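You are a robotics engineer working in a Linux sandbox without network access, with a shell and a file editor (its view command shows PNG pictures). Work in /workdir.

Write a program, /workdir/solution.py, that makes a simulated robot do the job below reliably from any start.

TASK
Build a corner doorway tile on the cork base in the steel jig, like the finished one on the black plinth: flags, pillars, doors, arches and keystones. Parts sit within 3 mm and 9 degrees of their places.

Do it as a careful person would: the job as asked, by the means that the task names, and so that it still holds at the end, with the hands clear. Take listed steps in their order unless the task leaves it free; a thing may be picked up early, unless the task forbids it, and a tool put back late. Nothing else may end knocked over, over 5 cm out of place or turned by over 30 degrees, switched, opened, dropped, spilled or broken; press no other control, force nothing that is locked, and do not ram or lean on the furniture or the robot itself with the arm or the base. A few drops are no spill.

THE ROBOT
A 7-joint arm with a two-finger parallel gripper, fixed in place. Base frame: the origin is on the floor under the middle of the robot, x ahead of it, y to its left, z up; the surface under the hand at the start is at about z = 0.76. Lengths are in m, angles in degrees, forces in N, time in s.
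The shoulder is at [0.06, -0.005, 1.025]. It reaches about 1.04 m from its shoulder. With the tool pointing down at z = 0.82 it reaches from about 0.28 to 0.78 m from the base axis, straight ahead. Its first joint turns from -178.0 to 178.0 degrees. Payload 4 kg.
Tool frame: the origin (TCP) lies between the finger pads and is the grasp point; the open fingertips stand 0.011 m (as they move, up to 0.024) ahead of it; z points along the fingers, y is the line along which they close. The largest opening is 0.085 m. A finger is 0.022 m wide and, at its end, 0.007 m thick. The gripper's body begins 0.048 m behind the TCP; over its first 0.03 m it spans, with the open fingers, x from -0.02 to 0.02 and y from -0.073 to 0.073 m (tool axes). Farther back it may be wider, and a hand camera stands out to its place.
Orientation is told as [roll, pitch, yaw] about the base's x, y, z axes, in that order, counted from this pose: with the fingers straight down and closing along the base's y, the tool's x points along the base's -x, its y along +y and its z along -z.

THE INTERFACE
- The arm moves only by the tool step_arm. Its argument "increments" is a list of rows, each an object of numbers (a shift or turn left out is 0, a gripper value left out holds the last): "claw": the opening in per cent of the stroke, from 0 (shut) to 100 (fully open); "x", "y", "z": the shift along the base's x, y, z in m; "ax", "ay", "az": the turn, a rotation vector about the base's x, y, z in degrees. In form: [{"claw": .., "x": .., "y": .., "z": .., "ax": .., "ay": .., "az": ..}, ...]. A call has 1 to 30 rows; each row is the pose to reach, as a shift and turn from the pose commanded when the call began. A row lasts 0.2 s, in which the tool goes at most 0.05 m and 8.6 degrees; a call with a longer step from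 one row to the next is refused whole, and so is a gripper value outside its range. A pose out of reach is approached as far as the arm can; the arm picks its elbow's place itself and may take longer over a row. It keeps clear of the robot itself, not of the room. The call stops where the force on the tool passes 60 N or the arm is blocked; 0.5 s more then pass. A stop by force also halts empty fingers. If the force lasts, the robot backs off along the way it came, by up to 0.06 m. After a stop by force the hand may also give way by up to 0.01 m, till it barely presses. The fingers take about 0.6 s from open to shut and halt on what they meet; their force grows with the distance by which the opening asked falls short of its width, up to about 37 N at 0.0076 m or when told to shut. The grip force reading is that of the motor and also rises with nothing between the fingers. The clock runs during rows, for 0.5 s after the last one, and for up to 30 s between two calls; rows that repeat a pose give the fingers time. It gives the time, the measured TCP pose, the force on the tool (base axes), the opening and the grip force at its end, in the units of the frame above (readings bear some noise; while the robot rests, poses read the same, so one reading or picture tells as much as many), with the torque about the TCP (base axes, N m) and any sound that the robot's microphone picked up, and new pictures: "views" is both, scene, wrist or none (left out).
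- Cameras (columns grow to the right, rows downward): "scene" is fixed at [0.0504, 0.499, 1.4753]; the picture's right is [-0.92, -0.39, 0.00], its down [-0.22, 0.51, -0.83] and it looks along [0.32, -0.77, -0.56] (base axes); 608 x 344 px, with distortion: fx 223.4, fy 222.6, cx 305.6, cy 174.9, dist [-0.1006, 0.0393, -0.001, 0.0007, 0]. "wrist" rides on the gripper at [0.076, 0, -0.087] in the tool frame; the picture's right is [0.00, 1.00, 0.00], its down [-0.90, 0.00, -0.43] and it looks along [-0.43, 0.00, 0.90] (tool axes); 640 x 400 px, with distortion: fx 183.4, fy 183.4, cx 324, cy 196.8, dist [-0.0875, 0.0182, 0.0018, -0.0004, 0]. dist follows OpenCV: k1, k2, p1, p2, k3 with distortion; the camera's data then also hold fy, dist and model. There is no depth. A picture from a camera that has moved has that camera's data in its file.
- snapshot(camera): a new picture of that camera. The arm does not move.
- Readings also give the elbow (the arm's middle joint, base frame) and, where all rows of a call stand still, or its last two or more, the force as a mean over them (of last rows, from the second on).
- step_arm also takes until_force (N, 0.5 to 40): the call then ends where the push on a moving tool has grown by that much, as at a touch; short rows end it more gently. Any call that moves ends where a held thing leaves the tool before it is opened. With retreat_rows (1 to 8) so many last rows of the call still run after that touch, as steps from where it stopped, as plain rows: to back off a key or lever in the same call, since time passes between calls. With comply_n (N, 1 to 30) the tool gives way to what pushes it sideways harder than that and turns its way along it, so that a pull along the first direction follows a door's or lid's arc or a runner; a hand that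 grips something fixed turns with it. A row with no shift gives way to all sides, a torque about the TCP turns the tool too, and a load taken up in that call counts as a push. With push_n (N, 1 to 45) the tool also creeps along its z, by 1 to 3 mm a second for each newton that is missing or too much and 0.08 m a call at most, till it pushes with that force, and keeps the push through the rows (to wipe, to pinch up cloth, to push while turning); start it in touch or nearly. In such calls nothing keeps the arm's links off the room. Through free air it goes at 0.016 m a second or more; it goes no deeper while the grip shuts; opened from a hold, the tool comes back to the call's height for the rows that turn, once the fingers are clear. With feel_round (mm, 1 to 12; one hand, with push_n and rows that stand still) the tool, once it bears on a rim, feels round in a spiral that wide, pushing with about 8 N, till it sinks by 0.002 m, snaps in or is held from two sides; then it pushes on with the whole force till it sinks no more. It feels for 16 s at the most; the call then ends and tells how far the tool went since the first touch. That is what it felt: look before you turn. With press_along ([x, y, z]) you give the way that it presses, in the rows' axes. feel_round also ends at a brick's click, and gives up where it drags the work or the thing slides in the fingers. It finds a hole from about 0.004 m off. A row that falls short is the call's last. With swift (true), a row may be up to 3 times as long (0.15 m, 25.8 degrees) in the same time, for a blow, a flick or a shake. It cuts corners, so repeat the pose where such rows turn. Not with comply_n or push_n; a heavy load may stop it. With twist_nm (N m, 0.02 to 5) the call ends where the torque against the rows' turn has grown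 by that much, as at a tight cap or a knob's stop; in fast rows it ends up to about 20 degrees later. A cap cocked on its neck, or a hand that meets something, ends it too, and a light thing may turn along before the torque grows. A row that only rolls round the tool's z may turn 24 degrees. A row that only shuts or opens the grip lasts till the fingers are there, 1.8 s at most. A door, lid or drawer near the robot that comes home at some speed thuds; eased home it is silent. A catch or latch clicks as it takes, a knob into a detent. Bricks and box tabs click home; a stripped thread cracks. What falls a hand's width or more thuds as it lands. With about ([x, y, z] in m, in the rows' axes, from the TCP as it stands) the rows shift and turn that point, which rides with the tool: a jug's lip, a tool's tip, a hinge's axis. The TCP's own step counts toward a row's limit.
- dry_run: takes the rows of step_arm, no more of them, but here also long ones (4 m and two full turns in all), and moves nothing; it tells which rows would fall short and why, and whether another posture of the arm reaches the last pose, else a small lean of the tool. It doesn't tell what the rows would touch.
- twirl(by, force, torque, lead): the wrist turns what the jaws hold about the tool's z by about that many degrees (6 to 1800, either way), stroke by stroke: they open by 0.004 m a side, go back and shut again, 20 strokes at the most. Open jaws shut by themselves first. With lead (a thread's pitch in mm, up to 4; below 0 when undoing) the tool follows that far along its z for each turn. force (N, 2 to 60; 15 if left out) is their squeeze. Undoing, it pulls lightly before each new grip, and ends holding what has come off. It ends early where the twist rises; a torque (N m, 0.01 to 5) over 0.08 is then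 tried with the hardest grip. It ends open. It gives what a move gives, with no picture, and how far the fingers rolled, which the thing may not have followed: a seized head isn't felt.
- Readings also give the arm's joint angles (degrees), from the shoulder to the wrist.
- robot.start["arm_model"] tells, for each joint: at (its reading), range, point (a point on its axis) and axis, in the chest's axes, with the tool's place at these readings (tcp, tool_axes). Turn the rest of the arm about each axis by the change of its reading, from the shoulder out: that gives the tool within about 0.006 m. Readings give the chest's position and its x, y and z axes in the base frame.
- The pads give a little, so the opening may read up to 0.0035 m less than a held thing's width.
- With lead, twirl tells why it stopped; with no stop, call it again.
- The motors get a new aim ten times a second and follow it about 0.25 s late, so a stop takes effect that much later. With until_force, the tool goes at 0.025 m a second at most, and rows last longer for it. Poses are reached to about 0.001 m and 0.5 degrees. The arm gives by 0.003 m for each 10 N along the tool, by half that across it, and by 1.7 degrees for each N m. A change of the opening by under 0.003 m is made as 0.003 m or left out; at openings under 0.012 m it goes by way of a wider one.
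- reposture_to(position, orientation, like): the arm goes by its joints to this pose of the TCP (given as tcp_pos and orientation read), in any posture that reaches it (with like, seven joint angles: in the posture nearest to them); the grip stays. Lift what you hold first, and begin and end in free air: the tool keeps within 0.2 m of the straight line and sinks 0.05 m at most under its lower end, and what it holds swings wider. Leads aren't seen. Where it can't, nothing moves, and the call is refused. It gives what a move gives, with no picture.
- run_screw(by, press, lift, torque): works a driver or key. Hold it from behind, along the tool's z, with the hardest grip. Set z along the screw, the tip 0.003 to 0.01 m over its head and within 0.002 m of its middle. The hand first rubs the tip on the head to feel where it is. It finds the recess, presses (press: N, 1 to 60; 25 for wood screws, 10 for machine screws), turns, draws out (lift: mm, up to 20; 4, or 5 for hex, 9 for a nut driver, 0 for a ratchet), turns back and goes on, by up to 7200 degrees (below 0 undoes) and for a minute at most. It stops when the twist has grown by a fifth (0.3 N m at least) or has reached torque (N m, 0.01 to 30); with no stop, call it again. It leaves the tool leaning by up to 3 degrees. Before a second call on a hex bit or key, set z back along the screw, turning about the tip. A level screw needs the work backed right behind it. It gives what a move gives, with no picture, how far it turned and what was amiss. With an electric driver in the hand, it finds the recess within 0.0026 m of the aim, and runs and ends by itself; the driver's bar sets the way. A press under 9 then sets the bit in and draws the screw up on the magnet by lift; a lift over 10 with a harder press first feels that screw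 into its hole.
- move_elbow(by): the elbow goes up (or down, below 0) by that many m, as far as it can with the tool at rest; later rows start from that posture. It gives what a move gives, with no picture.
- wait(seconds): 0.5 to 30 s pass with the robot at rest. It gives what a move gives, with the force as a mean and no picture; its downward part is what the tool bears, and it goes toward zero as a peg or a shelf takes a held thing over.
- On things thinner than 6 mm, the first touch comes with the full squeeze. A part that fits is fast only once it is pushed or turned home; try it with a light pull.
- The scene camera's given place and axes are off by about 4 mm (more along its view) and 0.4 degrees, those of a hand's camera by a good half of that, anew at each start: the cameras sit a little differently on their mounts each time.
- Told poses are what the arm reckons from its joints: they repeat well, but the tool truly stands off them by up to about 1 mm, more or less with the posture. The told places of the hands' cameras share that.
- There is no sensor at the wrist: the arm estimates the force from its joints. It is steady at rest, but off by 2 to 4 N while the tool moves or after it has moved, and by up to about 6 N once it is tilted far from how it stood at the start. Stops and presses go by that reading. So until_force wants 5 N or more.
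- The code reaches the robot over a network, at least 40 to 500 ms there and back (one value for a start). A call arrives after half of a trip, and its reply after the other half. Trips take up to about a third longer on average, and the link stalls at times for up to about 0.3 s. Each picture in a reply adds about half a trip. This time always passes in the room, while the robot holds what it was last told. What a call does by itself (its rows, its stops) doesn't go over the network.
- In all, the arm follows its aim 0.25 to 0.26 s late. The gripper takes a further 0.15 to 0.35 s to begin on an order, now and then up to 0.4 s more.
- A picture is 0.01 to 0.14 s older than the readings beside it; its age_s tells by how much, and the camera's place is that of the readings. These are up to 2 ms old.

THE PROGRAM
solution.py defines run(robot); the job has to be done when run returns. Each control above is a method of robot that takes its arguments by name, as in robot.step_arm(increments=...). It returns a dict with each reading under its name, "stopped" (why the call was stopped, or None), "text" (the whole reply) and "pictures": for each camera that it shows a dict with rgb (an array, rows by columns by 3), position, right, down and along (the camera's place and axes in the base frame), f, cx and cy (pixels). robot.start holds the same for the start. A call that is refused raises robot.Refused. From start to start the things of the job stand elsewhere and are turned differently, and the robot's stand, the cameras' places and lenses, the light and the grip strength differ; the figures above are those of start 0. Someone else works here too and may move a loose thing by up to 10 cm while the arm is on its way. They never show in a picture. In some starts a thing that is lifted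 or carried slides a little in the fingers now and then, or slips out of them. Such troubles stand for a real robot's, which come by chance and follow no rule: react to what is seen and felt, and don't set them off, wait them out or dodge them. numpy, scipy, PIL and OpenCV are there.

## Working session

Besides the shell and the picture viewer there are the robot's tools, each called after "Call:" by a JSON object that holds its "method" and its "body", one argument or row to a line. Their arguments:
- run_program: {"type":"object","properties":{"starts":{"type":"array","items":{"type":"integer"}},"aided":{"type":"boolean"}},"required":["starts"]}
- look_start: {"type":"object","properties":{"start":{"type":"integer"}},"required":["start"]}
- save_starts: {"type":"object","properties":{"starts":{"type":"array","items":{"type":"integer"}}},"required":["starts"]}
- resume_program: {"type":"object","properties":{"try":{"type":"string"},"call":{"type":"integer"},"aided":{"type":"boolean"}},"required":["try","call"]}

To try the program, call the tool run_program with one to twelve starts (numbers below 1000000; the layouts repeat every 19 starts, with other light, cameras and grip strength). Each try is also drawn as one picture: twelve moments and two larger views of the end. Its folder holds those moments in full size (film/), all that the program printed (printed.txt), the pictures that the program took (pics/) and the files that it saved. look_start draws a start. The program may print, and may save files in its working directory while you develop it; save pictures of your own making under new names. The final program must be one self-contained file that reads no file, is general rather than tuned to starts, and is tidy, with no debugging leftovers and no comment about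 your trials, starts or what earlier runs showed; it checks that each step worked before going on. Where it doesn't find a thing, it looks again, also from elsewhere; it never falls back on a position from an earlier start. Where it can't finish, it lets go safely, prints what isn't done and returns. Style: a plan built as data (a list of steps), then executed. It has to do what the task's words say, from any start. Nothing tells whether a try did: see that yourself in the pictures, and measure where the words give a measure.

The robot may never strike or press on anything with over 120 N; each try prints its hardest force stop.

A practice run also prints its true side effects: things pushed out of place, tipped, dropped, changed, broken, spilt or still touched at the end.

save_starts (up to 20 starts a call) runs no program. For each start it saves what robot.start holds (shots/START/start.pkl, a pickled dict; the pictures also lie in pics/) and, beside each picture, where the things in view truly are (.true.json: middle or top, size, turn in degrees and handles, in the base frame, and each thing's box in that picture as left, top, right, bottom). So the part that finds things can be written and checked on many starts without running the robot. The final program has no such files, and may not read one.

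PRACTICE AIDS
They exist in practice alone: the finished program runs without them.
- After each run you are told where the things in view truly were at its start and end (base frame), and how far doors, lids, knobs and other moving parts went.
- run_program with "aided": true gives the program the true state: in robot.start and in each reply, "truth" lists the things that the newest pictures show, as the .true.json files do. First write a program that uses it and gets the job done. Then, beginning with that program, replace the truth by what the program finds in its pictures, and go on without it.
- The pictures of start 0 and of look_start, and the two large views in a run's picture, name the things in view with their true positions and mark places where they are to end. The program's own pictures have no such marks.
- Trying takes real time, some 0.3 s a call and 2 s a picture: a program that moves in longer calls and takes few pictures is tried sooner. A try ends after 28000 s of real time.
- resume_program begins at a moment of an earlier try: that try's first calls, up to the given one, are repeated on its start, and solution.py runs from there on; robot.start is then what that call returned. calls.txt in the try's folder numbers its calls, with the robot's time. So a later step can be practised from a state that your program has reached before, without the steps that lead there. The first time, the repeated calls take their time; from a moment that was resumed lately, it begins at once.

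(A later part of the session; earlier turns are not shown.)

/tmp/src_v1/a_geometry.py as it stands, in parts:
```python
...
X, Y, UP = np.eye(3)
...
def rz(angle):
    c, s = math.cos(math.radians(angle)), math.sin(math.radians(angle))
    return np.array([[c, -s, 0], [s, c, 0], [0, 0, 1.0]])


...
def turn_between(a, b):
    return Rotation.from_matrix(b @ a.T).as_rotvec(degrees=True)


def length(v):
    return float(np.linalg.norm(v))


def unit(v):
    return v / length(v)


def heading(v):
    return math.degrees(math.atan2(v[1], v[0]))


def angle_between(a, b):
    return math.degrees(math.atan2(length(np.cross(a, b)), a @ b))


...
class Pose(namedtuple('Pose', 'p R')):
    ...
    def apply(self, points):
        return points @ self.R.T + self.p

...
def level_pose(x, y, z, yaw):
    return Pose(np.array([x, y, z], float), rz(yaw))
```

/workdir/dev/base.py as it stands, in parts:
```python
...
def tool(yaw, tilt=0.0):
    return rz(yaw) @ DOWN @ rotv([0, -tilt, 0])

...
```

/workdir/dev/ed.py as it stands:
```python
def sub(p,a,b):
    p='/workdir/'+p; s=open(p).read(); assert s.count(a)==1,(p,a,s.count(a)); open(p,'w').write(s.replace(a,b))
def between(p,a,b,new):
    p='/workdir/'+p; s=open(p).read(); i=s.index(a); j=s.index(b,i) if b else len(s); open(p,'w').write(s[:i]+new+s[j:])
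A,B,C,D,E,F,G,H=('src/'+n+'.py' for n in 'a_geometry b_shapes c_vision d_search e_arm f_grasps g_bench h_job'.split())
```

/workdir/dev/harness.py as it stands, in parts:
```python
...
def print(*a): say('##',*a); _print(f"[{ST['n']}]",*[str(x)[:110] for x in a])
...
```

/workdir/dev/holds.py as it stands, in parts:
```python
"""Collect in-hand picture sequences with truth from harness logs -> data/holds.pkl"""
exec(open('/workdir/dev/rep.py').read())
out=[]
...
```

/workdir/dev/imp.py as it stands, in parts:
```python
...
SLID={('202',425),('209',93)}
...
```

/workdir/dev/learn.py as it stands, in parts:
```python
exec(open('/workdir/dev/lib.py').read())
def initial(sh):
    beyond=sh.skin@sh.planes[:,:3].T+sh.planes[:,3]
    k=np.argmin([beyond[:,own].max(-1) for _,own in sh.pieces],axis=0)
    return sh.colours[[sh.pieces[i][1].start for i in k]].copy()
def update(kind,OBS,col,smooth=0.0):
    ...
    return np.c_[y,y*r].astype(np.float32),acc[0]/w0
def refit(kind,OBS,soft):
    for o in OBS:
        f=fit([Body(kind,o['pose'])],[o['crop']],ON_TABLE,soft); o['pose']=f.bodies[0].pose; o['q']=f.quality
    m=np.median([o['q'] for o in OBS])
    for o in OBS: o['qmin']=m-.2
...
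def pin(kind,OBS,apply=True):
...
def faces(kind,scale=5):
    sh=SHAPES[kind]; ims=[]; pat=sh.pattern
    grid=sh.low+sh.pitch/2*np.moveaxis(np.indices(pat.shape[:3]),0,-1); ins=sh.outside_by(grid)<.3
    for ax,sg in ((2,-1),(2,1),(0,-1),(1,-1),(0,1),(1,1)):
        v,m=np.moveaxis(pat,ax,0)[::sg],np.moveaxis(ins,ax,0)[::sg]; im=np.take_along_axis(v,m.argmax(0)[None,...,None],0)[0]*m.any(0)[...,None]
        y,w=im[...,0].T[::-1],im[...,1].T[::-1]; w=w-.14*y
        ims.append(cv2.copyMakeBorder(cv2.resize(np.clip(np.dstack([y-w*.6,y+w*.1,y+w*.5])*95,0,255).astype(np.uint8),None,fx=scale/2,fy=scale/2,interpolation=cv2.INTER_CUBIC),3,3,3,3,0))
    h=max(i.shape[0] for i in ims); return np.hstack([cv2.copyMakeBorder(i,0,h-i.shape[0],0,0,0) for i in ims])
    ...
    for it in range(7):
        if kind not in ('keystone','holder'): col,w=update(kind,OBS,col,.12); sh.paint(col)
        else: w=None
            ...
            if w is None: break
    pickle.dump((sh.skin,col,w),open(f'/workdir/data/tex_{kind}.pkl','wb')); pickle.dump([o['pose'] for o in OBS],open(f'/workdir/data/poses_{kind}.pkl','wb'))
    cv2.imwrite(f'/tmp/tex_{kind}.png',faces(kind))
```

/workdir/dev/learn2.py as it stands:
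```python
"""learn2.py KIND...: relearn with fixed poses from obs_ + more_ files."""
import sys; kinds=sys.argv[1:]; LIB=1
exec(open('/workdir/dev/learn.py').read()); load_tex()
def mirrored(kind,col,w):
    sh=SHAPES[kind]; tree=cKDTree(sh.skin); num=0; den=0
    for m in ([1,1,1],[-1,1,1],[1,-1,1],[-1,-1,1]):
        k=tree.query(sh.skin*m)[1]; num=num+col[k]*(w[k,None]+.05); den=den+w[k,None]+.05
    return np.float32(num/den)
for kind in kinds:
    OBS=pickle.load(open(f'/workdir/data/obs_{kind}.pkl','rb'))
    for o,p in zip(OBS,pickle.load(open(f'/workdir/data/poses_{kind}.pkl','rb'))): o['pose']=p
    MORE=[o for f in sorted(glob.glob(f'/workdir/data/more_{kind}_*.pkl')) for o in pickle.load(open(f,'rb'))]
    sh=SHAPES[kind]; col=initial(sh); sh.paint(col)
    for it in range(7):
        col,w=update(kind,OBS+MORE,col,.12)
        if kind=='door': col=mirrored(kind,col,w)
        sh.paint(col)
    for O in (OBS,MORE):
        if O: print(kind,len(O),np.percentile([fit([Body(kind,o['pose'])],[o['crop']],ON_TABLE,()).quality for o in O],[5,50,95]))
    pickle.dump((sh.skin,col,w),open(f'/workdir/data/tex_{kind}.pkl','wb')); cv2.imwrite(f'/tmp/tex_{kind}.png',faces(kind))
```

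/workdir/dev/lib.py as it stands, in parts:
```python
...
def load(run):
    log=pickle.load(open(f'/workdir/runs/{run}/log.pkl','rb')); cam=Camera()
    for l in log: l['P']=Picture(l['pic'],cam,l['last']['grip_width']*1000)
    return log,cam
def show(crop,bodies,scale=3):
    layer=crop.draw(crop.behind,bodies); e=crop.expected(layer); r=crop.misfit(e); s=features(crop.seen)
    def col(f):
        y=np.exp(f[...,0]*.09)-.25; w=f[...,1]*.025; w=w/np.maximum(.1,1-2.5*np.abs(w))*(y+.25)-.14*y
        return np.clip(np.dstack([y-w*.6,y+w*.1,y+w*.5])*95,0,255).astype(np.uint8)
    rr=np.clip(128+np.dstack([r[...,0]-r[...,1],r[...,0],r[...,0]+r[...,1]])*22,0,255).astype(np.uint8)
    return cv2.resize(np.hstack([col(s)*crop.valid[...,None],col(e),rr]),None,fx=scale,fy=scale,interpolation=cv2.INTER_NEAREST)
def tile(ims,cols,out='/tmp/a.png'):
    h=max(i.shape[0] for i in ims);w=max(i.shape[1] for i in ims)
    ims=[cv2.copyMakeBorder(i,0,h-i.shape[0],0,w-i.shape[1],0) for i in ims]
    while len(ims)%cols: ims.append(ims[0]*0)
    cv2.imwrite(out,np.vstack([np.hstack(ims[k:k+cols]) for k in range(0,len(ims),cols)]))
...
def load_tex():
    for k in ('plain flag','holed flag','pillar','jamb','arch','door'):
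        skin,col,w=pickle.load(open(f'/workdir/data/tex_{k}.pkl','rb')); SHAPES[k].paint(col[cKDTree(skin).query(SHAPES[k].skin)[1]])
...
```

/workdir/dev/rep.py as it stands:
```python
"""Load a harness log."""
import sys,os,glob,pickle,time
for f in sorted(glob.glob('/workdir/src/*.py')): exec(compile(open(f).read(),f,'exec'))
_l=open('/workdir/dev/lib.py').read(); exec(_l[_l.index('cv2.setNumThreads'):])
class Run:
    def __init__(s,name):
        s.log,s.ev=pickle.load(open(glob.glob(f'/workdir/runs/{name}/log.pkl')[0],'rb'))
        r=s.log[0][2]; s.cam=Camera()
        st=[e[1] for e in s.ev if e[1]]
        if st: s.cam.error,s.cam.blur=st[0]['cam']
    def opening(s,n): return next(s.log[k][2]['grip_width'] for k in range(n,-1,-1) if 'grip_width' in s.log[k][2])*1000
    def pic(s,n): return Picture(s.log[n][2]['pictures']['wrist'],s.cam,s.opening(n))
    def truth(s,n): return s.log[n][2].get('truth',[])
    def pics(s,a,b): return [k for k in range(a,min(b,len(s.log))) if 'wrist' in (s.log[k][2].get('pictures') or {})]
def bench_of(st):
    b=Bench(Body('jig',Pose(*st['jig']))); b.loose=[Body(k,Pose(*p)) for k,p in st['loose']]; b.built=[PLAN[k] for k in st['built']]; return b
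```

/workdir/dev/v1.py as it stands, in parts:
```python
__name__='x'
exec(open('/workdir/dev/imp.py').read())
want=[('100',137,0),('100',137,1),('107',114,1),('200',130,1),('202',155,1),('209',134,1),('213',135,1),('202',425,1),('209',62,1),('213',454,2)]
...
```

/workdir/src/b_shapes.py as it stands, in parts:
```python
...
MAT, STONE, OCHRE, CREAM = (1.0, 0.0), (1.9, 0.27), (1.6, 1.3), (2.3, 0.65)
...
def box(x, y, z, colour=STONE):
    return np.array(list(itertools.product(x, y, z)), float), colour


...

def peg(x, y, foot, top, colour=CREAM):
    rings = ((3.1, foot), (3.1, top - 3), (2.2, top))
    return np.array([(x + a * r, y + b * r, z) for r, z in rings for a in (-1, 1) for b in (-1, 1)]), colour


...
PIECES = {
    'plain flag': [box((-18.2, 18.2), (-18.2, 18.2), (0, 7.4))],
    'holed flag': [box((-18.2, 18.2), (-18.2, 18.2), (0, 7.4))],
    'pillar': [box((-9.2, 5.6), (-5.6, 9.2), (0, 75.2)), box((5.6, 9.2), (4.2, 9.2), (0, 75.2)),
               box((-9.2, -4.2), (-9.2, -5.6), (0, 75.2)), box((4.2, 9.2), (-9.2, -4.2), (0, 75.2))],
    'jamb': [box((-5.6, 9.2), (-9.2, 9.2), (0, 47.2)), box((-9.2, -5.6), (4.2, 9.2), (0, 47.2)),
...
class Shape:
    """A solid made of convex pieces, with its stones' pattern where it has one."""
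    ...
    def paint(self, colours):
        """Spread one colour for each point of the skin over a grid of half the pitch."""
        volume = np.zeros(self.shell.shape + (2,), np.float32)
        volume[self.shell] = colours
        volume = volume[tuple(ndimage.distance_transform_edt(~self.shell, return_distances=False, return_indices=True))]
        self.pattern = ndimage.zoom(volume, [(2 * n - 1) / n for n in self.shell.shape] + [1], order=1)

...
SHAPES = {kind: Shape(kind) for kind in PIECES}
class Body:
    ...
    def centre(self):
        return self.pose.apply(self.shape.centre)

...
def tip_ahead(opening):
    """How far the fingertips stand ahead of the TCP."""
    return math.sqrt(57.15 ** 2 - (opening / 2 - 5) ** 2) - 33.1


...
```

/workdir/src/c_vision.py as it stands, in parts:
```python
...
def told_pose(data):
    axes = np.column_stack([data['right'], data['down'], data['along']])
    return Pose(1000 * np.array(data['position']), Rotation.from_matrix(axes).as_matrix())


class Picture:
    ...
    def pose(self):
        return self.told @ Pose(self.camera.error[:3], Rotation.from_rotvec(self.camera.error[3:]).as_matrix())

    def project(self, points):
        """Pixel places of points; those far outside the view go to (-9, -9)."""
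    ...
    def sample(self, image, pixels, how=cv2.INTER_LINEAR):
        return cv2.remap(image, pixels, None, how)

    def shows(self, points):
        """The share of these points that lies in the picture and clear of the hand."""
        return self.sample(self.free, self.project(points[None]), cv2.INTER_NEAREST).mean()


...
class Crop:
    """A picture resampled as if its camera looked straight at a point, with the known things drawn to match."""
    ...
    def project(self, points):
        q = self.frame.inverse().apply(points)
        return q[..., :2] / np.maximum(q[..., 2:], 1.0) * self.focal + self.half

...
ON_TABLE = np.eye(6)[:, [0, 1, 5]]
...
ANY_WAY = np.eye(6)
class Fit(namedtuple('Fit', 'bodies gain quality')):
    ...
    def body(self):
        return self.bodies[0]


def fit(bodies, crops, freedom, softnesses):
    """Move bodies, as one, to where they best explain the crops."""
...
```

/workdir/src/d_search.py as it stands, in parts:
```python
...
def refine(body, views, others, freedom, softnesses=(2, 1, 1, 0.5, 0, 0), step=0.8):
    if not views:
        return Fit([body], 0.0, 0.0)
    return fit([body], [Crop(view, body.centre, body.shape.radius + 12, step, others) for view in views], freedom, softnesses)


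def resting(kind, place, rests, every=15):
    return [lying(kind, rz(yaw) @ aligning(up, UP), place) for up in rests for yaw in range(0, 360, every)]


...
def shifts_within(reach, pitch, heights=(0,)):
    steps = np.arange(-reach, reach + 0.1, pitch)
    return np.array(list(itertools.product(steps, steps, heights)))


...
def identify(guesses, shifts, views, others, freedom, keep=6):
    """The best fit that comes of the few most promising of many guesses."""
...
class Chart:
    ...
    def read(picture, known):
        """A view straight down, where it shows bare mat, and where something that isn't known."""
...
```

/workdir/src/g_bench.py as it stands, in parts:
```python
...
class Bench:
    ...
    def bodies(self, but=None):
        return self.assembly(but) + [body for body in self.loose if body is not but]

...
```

```bash
cd /workdir && export OMP_NUM_THREADS=1 OPENBLAS_NUM_THREADS=1 && cat > dev/v2.py <<'E'
exec(open('/workdir/dev/rep.py').read())
ims=[]
for run,c,yaw,a,b in [('100',(-63,-465,778),-121,148,708),('200',(-174,-527,778),-139,103,180),('202',(148,-524,778),-115,282,363),('209',(438,-224,778),117,104,190),('213',(254,-588,778),-141,106,783)]:
    R=Run('015_start'+run); c=np.array(c,float); V=[]
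    for n in R.pics(a,b):
        p=told_pose(R.log[n][2]['pictures']['wrist']).p; V.append((n,p-c))
    for d in (0,90,180,270):
        ax=rz(yaw+d)@X
        for n,v in sorted(V,key=lambda v:-(unit(v[1])@ax)/length(v[1])):
            P=R.pic(n)
            if P.shows(c+15*np.vstack([np.eye(3),-np.eye(3)]))>.9: break
        cr=Crop(P,c,30,.4); im=P.sample(P.data['rgb'],P.project(cr.frame.apply(cr.rays*100)),cv2.INTER_CUBIC)[...,::-1].copy()
        im=cv2.resize(np.clip(im*1.3,0,255).astype(np.uint8),(330,330),interpolation=cv2.INTER_CUBIC); cv2.putText(im,f'{run} {n} {d} {length(v):.0f} {angle_between(v,UP):.0f}',(3,15),0,.5,(0,255,255)); ims.append(im)
tile(ims,4)
E
python3 dev/v2.py
```

```text
(no output)
```

View /tmp/a.png

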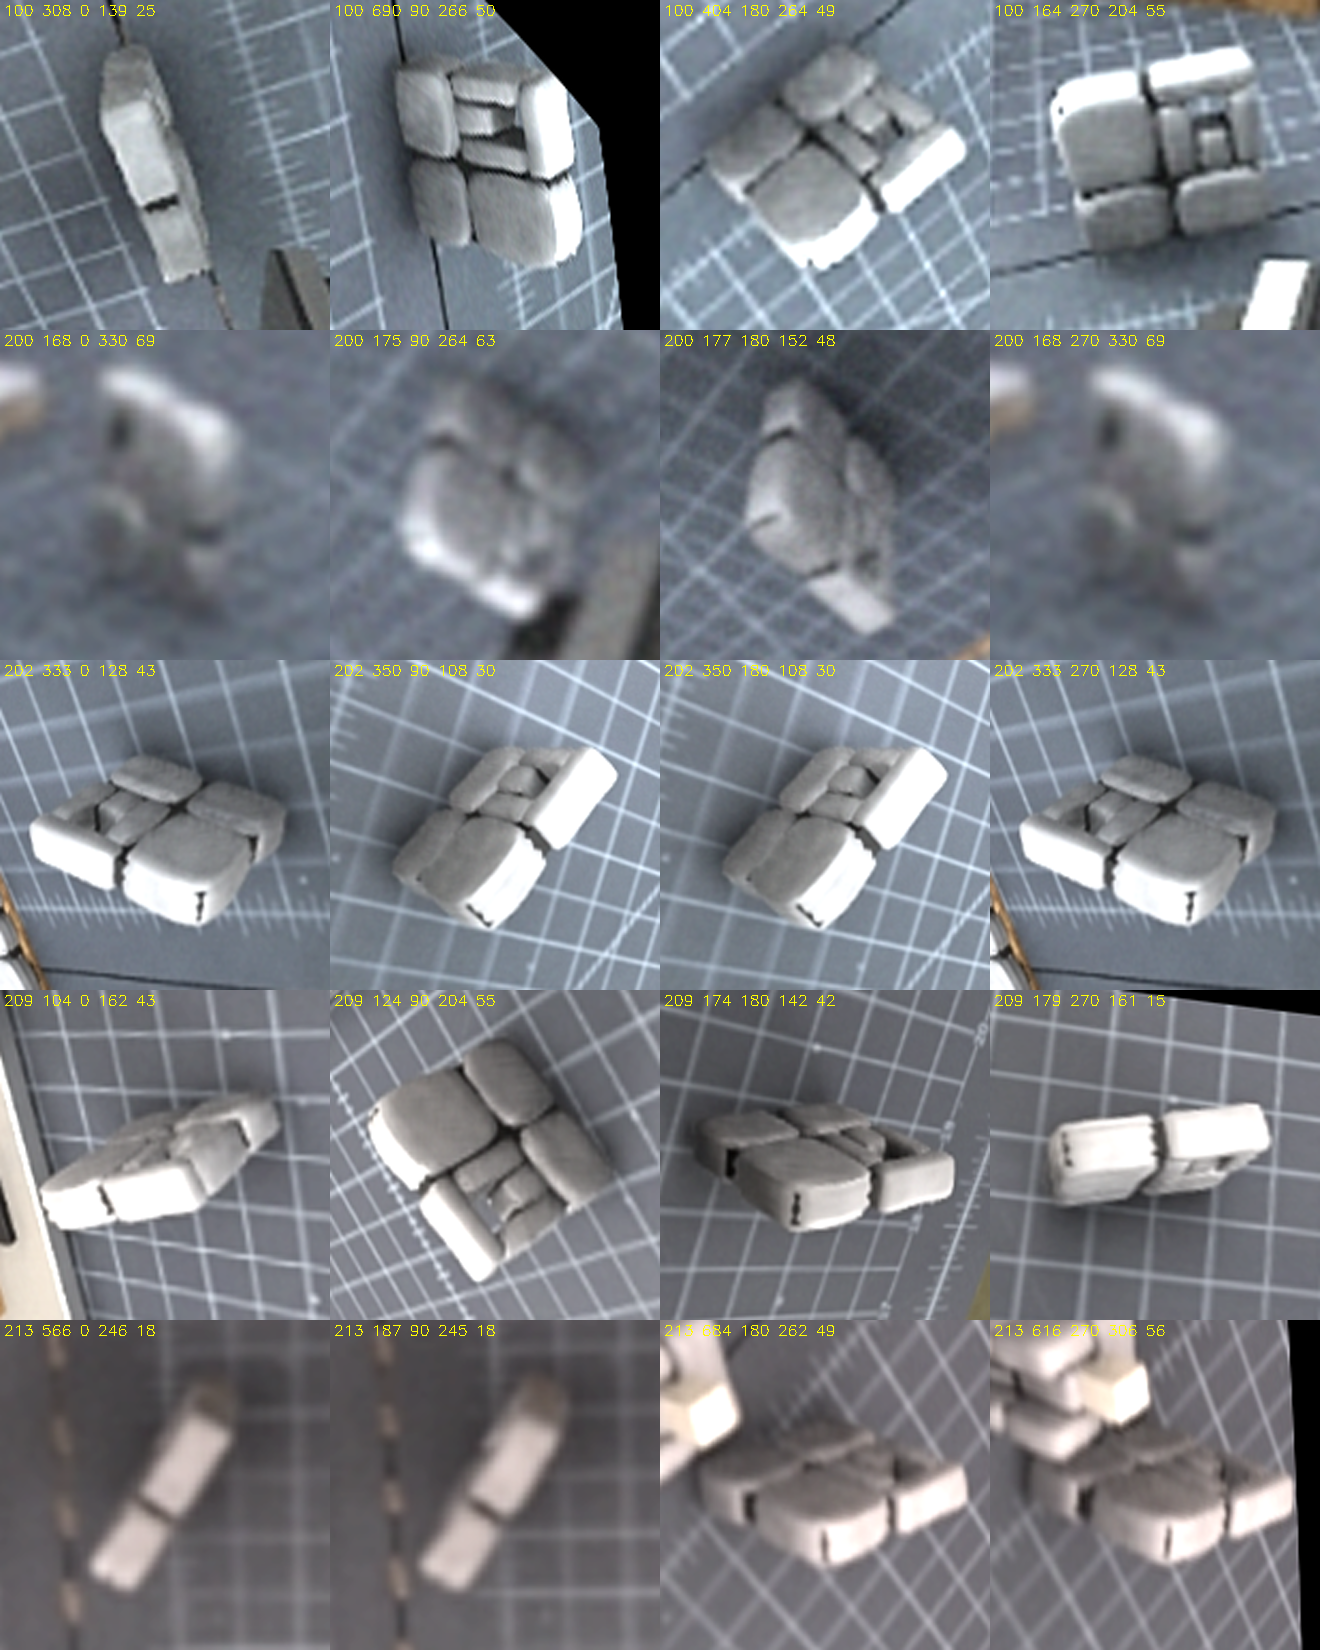

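```bash
cd /workdir && export OMP_NUM_THREADS=1 OPENBLAS_NUM_THREADS=1 && cp -r data data_bak1 && cp -r src src_bak1 && grep -h "took" runs/015*/diag.txt | awk '{print $5}' | sort -n | uniq -c | tr '\n' ' '; cat dev/collect.py | cut -c1-250; python3 - <<'E'
LIB=1
exec(open('/workdir/dev/learn.py').read()); load_tex()
tile([faces(k,8) for k in ('plain flag','holed flag')],1)
E
```

```text
     13 5.9       2 18.8       2 19.3      18 36.7       5 36.8       4 36.9       7 37.0       3 37.1      14 37.2       2 37.3       2 44.0 exec(open('/workdir/dev/lib.py').read())
OBS=[]
for run in RUNS:
    log,cam=load(run)
    T={(t['name'],tuple(t['centre'])):t for l in log for t in l['truth'] if t['name'] in KIND}
    B=[body_of(t) for t in T.values()]; j0=[b for b in B if b.kind=='jig'][0]
    jig=calibrate(cam,j0,[l['P'] for l in log if l['tag'].startswith('calib')])
    B=[b.at(b.pose.shifted(jig.pose.p-j0.pose.p)) for b in B]
    for k,b in enumerate(B):
        if b.kind=='jig': continue
        for l in log:
            p=l['P']; d=length(p.pose.p-b.centre)
            mine='thing' in l and length(np.array(l['thing']['centre'])*1000-b.centre)<8
            if (mine or d<(262 if b.kind!='holder' else 275)) and p.shows(b.corners)>.8 and angle_between(p.pose.p-b.centre,UP)<62:
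                c=Crop(p,b.centre,b.shape.radius+9,.6,[o for o in B if o is not b])
                OBS.append(dict(run=run,k=k,kind=b.kind,crop=c,truth=b.pose,pose=b.pose,tag=l['tag'] if mine else 'other',d=d,blur=cam.blur,tool=p.tool))
    print(run,len(OBS),flush=True)
for o in OBS: o['crop'].behind=Layer(o['crop'].behind.near,o['crop'].behind.colour,o['crop'].behind.side.astype(np.int16))
for kind in {o['kind'] for o in OBS}: pickle.dump([o for o in OBS if o['kind']==kind],open(f'/workdir/data/obs_{kind}.pkl','wb'))
import collections; print(collections.Counter(o['kind'] for o in OBS))
```

View /tmp/a.png

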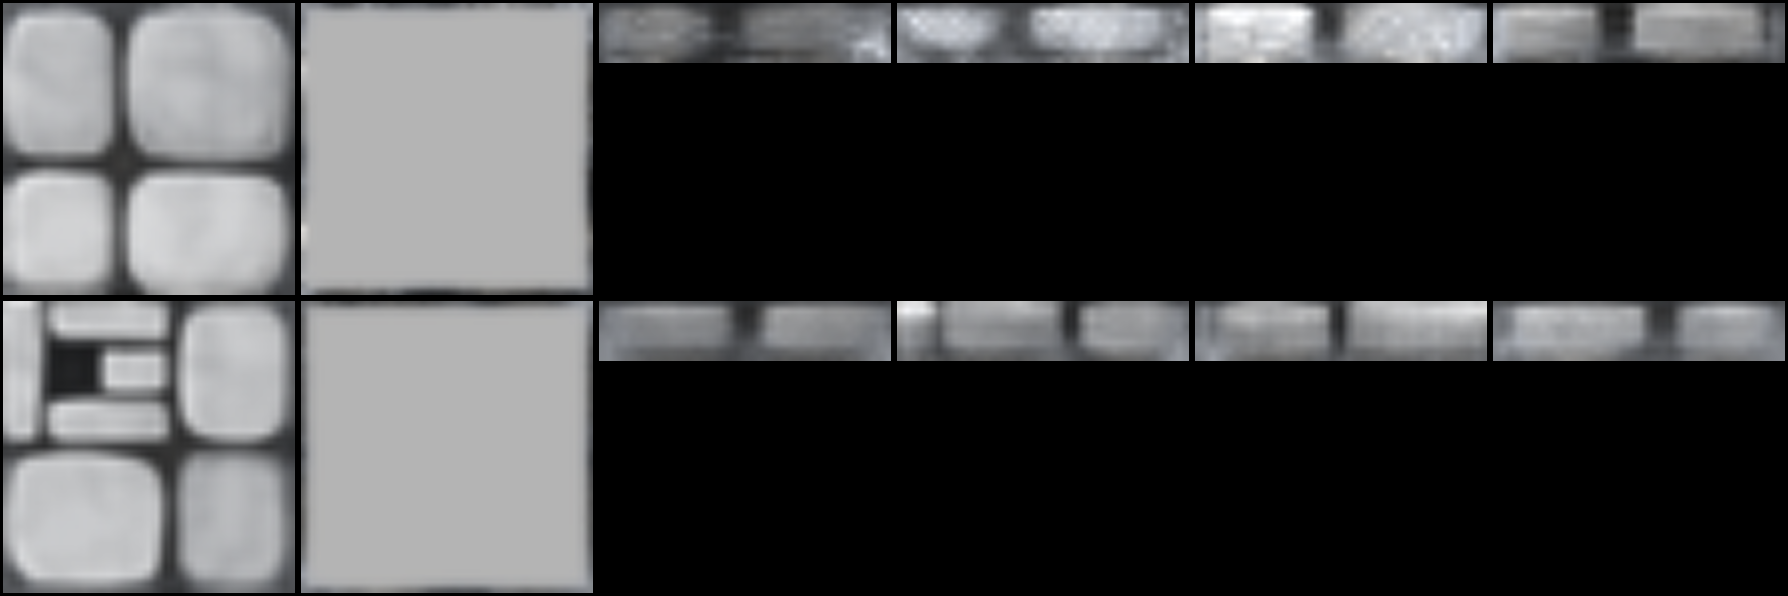

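```bash
cd /workdir && export OMP_NUM_THREADS=1 OPENBLAS_NUM_THREADS=1 && python3 - <<'E'
exec(open('dev/ed.py').read())
sub(B,"""def peg(x, y, foot, top""","""def slab(x, y):
    \"\"\"A stretch of a flag, whose outer edges are rounded.\"\"\"
    rings = ((16.8, 0), (18.3, 1.9), (18.3, 6.1), (16.8, 8))
    return np.array([(*np.clip((a, b), -half, half), z) for half, z in rings for a in x for b in y]), STONE


def peg(x, y, foot, top""")
sub(B,"""    'plain flag': [box((-18.2, 18.2), (-18.2, 18.2), (0, 7.4))],
    'holed flag': [box((-18.2, 18.2), (-18.2, 18.2), (0, 7.4))],
""","""    'plain flag': [slab((-19, 19), (-19, 19))],
    'holed flag': [slab((-19, -12.8), (-19, 19)), slab((-6.2, 19), (-19, 19)), slab((-12.8, -6.2), (-19, 6.2)), slab((-12.8, -6.2), (12.8, 19))],
""")
sub('dev/learn.py',"""        if kind not in ('keystone','holder'): col,w=update(kind,OBS,col,.12); sh.paint(col)""","""        if kind not in ('keystone','holder'): col,w=update(kind,OBS,col,.12); col=mirrored(kind,col,w); sh.paint(col)""")
sub('dev/learn.py',"""def refit(kind""","""def mirrored(kind,col,w):
    sh=SHAPES[kind]; tree=cKDTree(sh.skin); num=0; den=0
    for m in {'door':([1,1,1],[-1,1,1],[1,-1,1],[-1,-1,1]),'holed flag':([1,1,1],[1,1,-1]),'plain flag':([1,1,1],[1,1,-1])}.get(kind,[[1,1,1]]):
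        k=tree.query((sh.skin-sh.centre)*m+sh.centre)[1]; num=num+col[k]*(w[k,None]+.05); den=den+w[k,None]+.05
    return np.float32(num/den)
def refit(kind""")
between('dev/learn2.py','def mirrored','for kind in kinds','')
sub('dev/learn2.py',"if kind=='door': col=mirrored(kind,col,w)","col=mirrored(kind,col,w)")
E
(python3 dev/learn.py 'plain flag' > /tmp/l1.txt &) ; python3 dev/learn.py 'holed flag'; cat /tmp/l1.txt; python3 -c "
import cv2,numpy as np
cv2.imwrite('/tmp/a.png',np.vstack([cv2.imread(f'/tmp/tex_{k} flag.png') for k in('plain','holed')]))"
```

```text
holed flag 0 q [0.7  0.77 0.87] off [-0.25  0.13] -0.08 radial 0.66 sd [0.5  0.43] 0.31
holed flag 2 q [0.75 0.83 0.9 ] off [-0.06  0.03] -0.04 radial 0.69 sd [0.54 0.44] 0.33
holed flag 4 q [0.75 0.84 0.9 ] off [-0.04  0.01] -0.04 radial 0.7 sd [0.54 0.44] 0.32
holed flag 6 q [0.75 0.84 0.9 ] off [-0.03  0.01] -0.03 radial 0.7 sd [0.53 0.44] 0.32
plain flag 0 q [0.73 0.84 0.88] off [-0.13 -0.12] -0.19 radial 0.68 sd [0.41 0.56] 0.43
plain flag 2 q [0.78 0.87 0.91] off [-0.01 -0.02] -0.08 radial 0.69 sd [0.39 0.65] 0.41
plain flag 4 q [0.78 0.87 0.91] off [-0.    0.01] -0.03 radial 0.69 sd [0.38 0.67] 0.42
plain flag 6 q [0.79 0.87 0.91] off [-0.    0.02] -0.02 radial 0.69 sd [0.39 0.67] 0.42
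```

View /tmp/a.png

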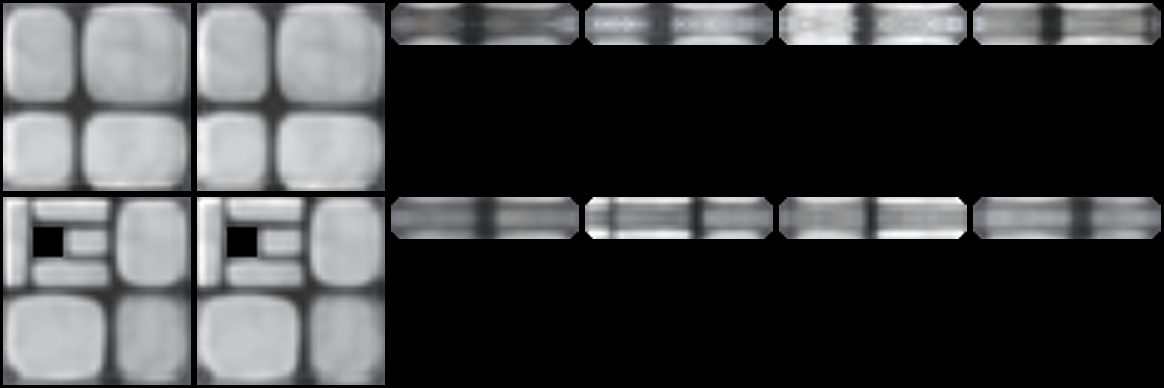

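```bash
cd /workdir && export OMP_NUM_THREADS=1 OPENBLAS_NUM_THREADS=1 && python3 - <<'E'
exec(open('dev/ed.py').read())
sub(B,"(18.3, 1.9), (18.3, 6.1), (16.8, 8))","(18.3, 1.6), (18.3, 5.8), (16.8, 7.4))")
E
(python3 dev/learn.py 'plain flag' > /tmp/l1.txt &) ; python3 dev/learn.py 'holed flag' | tail -1; sleep 2; tail -1 /tmp/l1.txt; python3 dev/pack.py
cat > dev/v3.py <<'E'
exec(open('/workdir/dev/rep.py').read())
OBS=[]
for run,c,yaw,a,b in [('100',(-63,-465,778),-121,148,708),('200',(-174,-527,778),-139,103,180),('202',(148,-524,778),-115,282,363),('209',(438,-224,778),117,104,190),('213',(254,-588,778),-141,106,783)]:
    R=Run('015_start'+run); c=np.array(c,float)
    N=sorted(R.pics(a,b),key=lambda n:length(told_pose(R.log[n][2]['pictures']['wrist']).p-c)); V=[]
    for n in N:
        P=R.pic(n)
        if P.shows(c+15*np.vstack([np.eye(3),-np.eye(3)]))>.9 and all(length(P.pose.p-v.pose.p)>40 for v in V): V.append(P)
        if len(V)==8 or length(P.pose.p-c)>280: break
    st=next(e[1] for e in R.ev if e[1] and e[1]['n']>=a); others=[x for x in bench_of(st).bodies() if length(x.centre-c)>20]
    f=identify(resting('holed flag',c,SHAPES['holed flag'].rests),shifts_within(8,2),V[:4],others,ON_TABLE)
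    print(run,len(V),f.quality,f.body.centre-c,f.body.pose.R[2],heading(f.body.pose.R[:,0]),heading(f.body.pose.R[:,1]),yaw)
    f=refine(f.body,V,others,ANY_WAY); print('   ',f.quality,f.body.centre-c,f.body.pose.R[2])
    OBS+=[dict(crop=Crop(v,f.body.centre,35,.6,others),pose=f.body.pose) for v in V]
pickle.dump(OBS,open('/workdir/data/more_holed flag_015e.pkl','wb'))
tile([show(o['crop'],[Body('holed flag',o['pose'])],2) for o in OBS[::4]],2)
E
python3 dev/v3.py
```

```text
holed flag 6 q [0.75 0.84 0.9 ] off [-0.03  0.03] -0.02 radial 0.2 sd [0.53 0.43] 0.32
plain flag 6 q [0.79 0.87 0.91] off [ 0.01 -0.04] -0.02 radial 0.21 sd [0.39 0.65] 0.42
rms [0.44669901 0.41394647]
9650
100 8 0.5881539 [ 1.34 -1.28  0.3 ] [-1.  0.  0.] -179.24617700639493 -89.2461770063949 -121
    0.6055296 [ 1.37 -1.27  0.34] [-1. -0. -0.]
200 2 0.6507358 [-1.27 -0.88  0.3 ] [-1.  0.  0.] 159.66667662515985 -110.33332337484015 -139
    0.64863175 [-1.19 -0.99  0.24] [-1.    0.01 -0.02]
202 2 0.57624984 [0.27 1.27 0.3 ] [-1.  0.  0.] -160.5513939561174 -70.55139395611741 -115
    0.6131195 [0.43 1.36 1.15] [-1.    0.02 -0.02]
209 8 0.6057712 [ 1.82 -0.25  0.3 ] [-1.  0.  0.] 59.54799764406878 149.54799764406877 117
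    0.6157048 [ 1.47 -0.27 -0.07] [-1.    0.02 -0.01]
213 3 0.64432234 [-0.16 -1.78  0.3 ] [ 0. -1.  0.] 101.94019779137236 -168.05980220862764 -141
    0.64617044 [ 0.   -1.62 -0.09] [ 0.01 -1.   -0.03]
```

View /tmp/a.png

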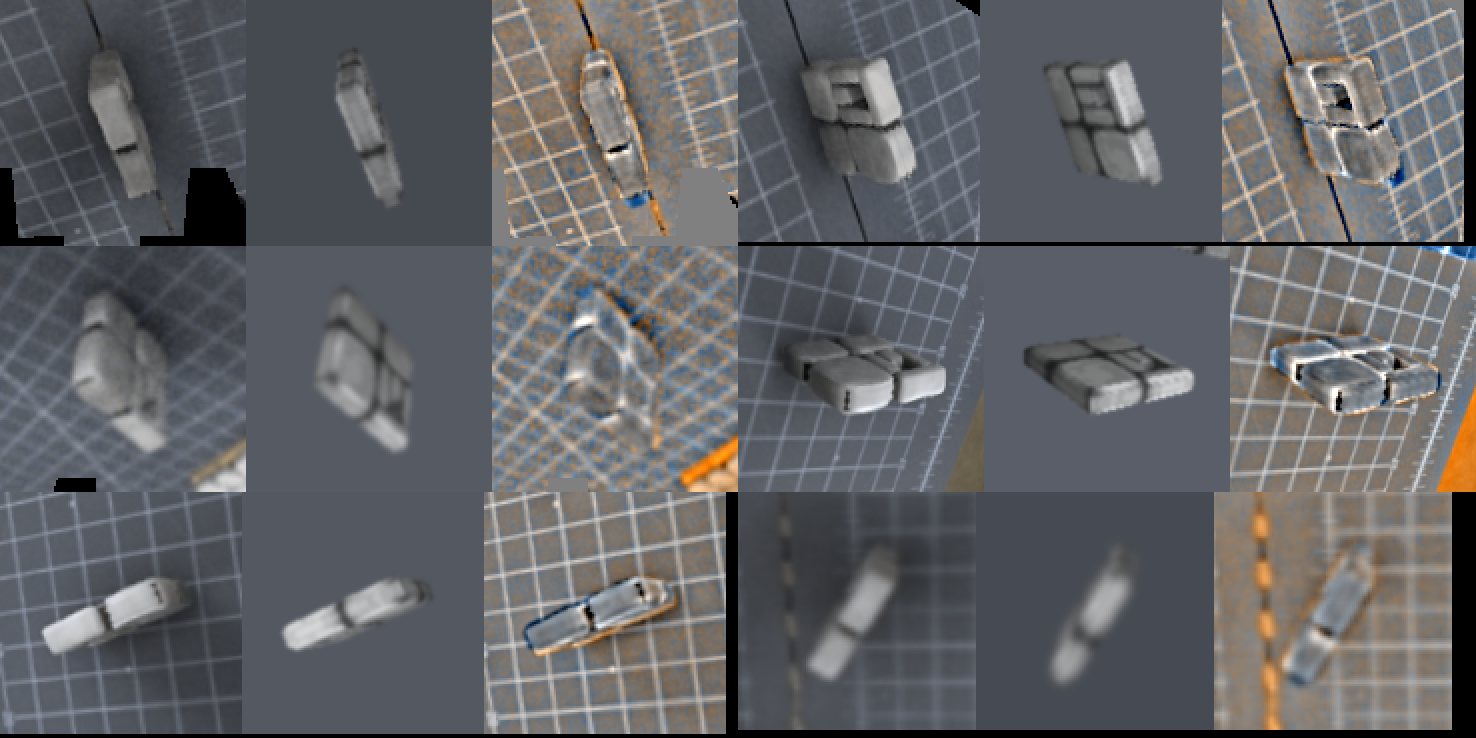

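```bash
cd /workdir && export OMP_NUM_THREADS=1 OPENBLAS_NUM_THREADS=1 && cat > dev/v4.py <<'E'
__name__='x'; LIB=1
exec(open('/workdir/dev/imp.py').read())
_l=open('/workdir/dev/learn.py').read(); exec(_l[_l.index('def initial'):])
kind='holed flag'
def mk(rings,cut):
    def slab(x,y):
        return np.array([np.r_[np.clip(rz(a)[:2,:2]@(half,side*(half-cut)),*zip(x,y)),z] for half,z in rings for a in (0,90,180,270) for side in (-1,1)]).round(3),STONE
    PIECES[kind]=[slab((-19,-12.8),(-19,19)),slab((-6.2,19),(-19,19)),slab((-12.8,-6.2),(-19,6.2)),slab((-12.8,-6.2),(12.8,19))]; SHAPES[kind]=Shape(kind)
OBS=pickle.load(open(f'/workdir/data/obs_{kind}.pkl','rb'))
for o,p in zip(OBS,pickle.load(open(f'/workdir/data/poses_{kind}.pkl','rb'))): o['pose']=p
OBS=OBS[::2]; EDGE=pickle.load(open('/workdir/data/more_holed flag_015e.pkl','rb')); HAND=[]
for s in S:
    if s['kind']==kind and len(s['shots'])>1 and s['shots'][1]['atjig'] and (s['run'][9:],s['shots'][0]['n']) not in SLID|{('202',391)}:
        b=s['shots'][1]; B=pic(s,b); part=Body(kind,B.tool@Pose(*s['hold'])); bb=bench_of(b['st'])
        HAND.append(dict(crop=Crop(B,part.centre,35,.6,bb.bodies()),pose=part.pose,tool=B.tool))
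V={'A':(((18.2,0),(18.2,7.6)),3.5),'B':(((17.3,0),(18.3,1.2),(18.3,6.4),(17.3,7.6)),3.5),'C':(((17.8,0),(17.8,7.8)),3),'D':(((16.8,0),(18.2,1.5),(18.2,6.7),(16.8,8.2)),4),'E':(((18.2,0),(18.2,8.4)),4.5),'F':(((17.5,0),(17.5,7.6)),2.5)}
for v in sys.argv[1:]:
    mk(*V[v]); sh=SHAPES[kind]; col=initial(sh); sh.paint(col); t=time.time()
    E=[dict(o,pose=o['pose']@level_pose(0,0,3.7-sh.centre[2],0)) for o in EDGE]
    for it in range(5): col,w=update(kind,OBS+E+HAND,col,.12); col=mirrored(kind,col,w); sh.paint(col)
    t=time.time()-t
    q=[np.median([fit([Body(kind,o['pose'])],[o['crop']],ON_TABLE,()).quality for o in O]).round(3) for O in (OBS,E,HAND)]
    r=[]
    for o in HAND:
        part=Body(kind,o['pose']); x,y,z=o['tool'].R.T; pivot=o['tool'].p+z*(tip_ahead(37)-3)
        f=fit([part],[o['crop']],np.array([np.r_[z,0,0,0],np.r_[np.cross(y,part.centre-pivot),y]]).T,(1.5,1,.5,0,0))
        r.append([(f.body.centre-part.centre)@z,turn_between(part.pose.R,f.body.pose.R)@y,f.quality-fit([part],[o['crop']],ON_TABLE,()).quality])
    refit(kind,OBS,[0,0,0]); r=np.array(r)
    print(v,f'{t:.0f}s',len(sh.rests),q,'hand mean',r.mean(0),'sd',r.std(0),'max',abs(r).max(0),pin(kind,OBS,False)[3:],flush=True)
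    for o,p in zip(OBS,pickle.load(open(f'/workdir/data/poses_{kind}.pkl','rb'))[::2]): o['pose']=p; o.pop('q')
    for o in OBS: o.pop('qmin')
E
(python3 dev/v4.py A B E > /tmp/l1.txt 2>&1 &) ; python3 dev/v4.py C D F; sleep 8; cat /tmp/l1.txt
```

```text
C 4s 6 [np.float32(0.808), np.float32(0.604), np.float32(0.669)] hand mean [-0.    3.29  0.02] sd [0.56 2.53 0.03] max [1.76 7.8  0.09] ('radial', np.float64(0.6), 'sd', array([0.54, 0.37]), np.float64(0.32))
D 4s 8 [np.float32(0.799), np.float32(0.628), np.float32(0.683)] hand mean [0.3  1.62 0.01] sd [0.56 2.16 0.02] max [1.94 5.23 0.09] ('radial', np.float64(0.75), 'sd', array([0.56, 0.37]), np.float64(0.31))
F 4s 6 [np.float32(0.811), np.float32(0.627), np.float32(0.683)] hand mean [-0.11  2.28  0.02] sd [0.53 2.36 0.02] max [1.48 6.48 0.08] ('radial', np.float64(0.41), 'sd', array([0.57, 0.38]), np.float64(0.31))
A 4s 6 [np.float32(0.815), np.float32(0.58), np.float32(0.661)] hand mean [-0.21  3.68  0.02] sd [0.58 2.63 0.03] max [1.61 8.58 0.11] ('radial', np.float64(0.4), 'sd', array([0.59, 0.38]), np.float64(0.29))
B 4s 6 [np.float32(0.824), np.float32(0.63), np.float32(0.687)] hand mean [-0.16  1.87  0.02] sd [0.54 2.06 0.02] max [1.44 5.56 0.1 ] ('radial', np.float64(0.28), 'sd', array([0.56, 0.37]), np.float64(0.3))
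E 4s 10 [np.float32(0.771), np.float32(0.561), np.float32(0.646)] hand mean [0.42 4.31 0.02] sd [0.6  2.95 0.02] max [2.29 9.47 0.08] ('radial', np.float64(1.15), 'sd', array([0.6 , 0.38]), np.float64(0.3))
```

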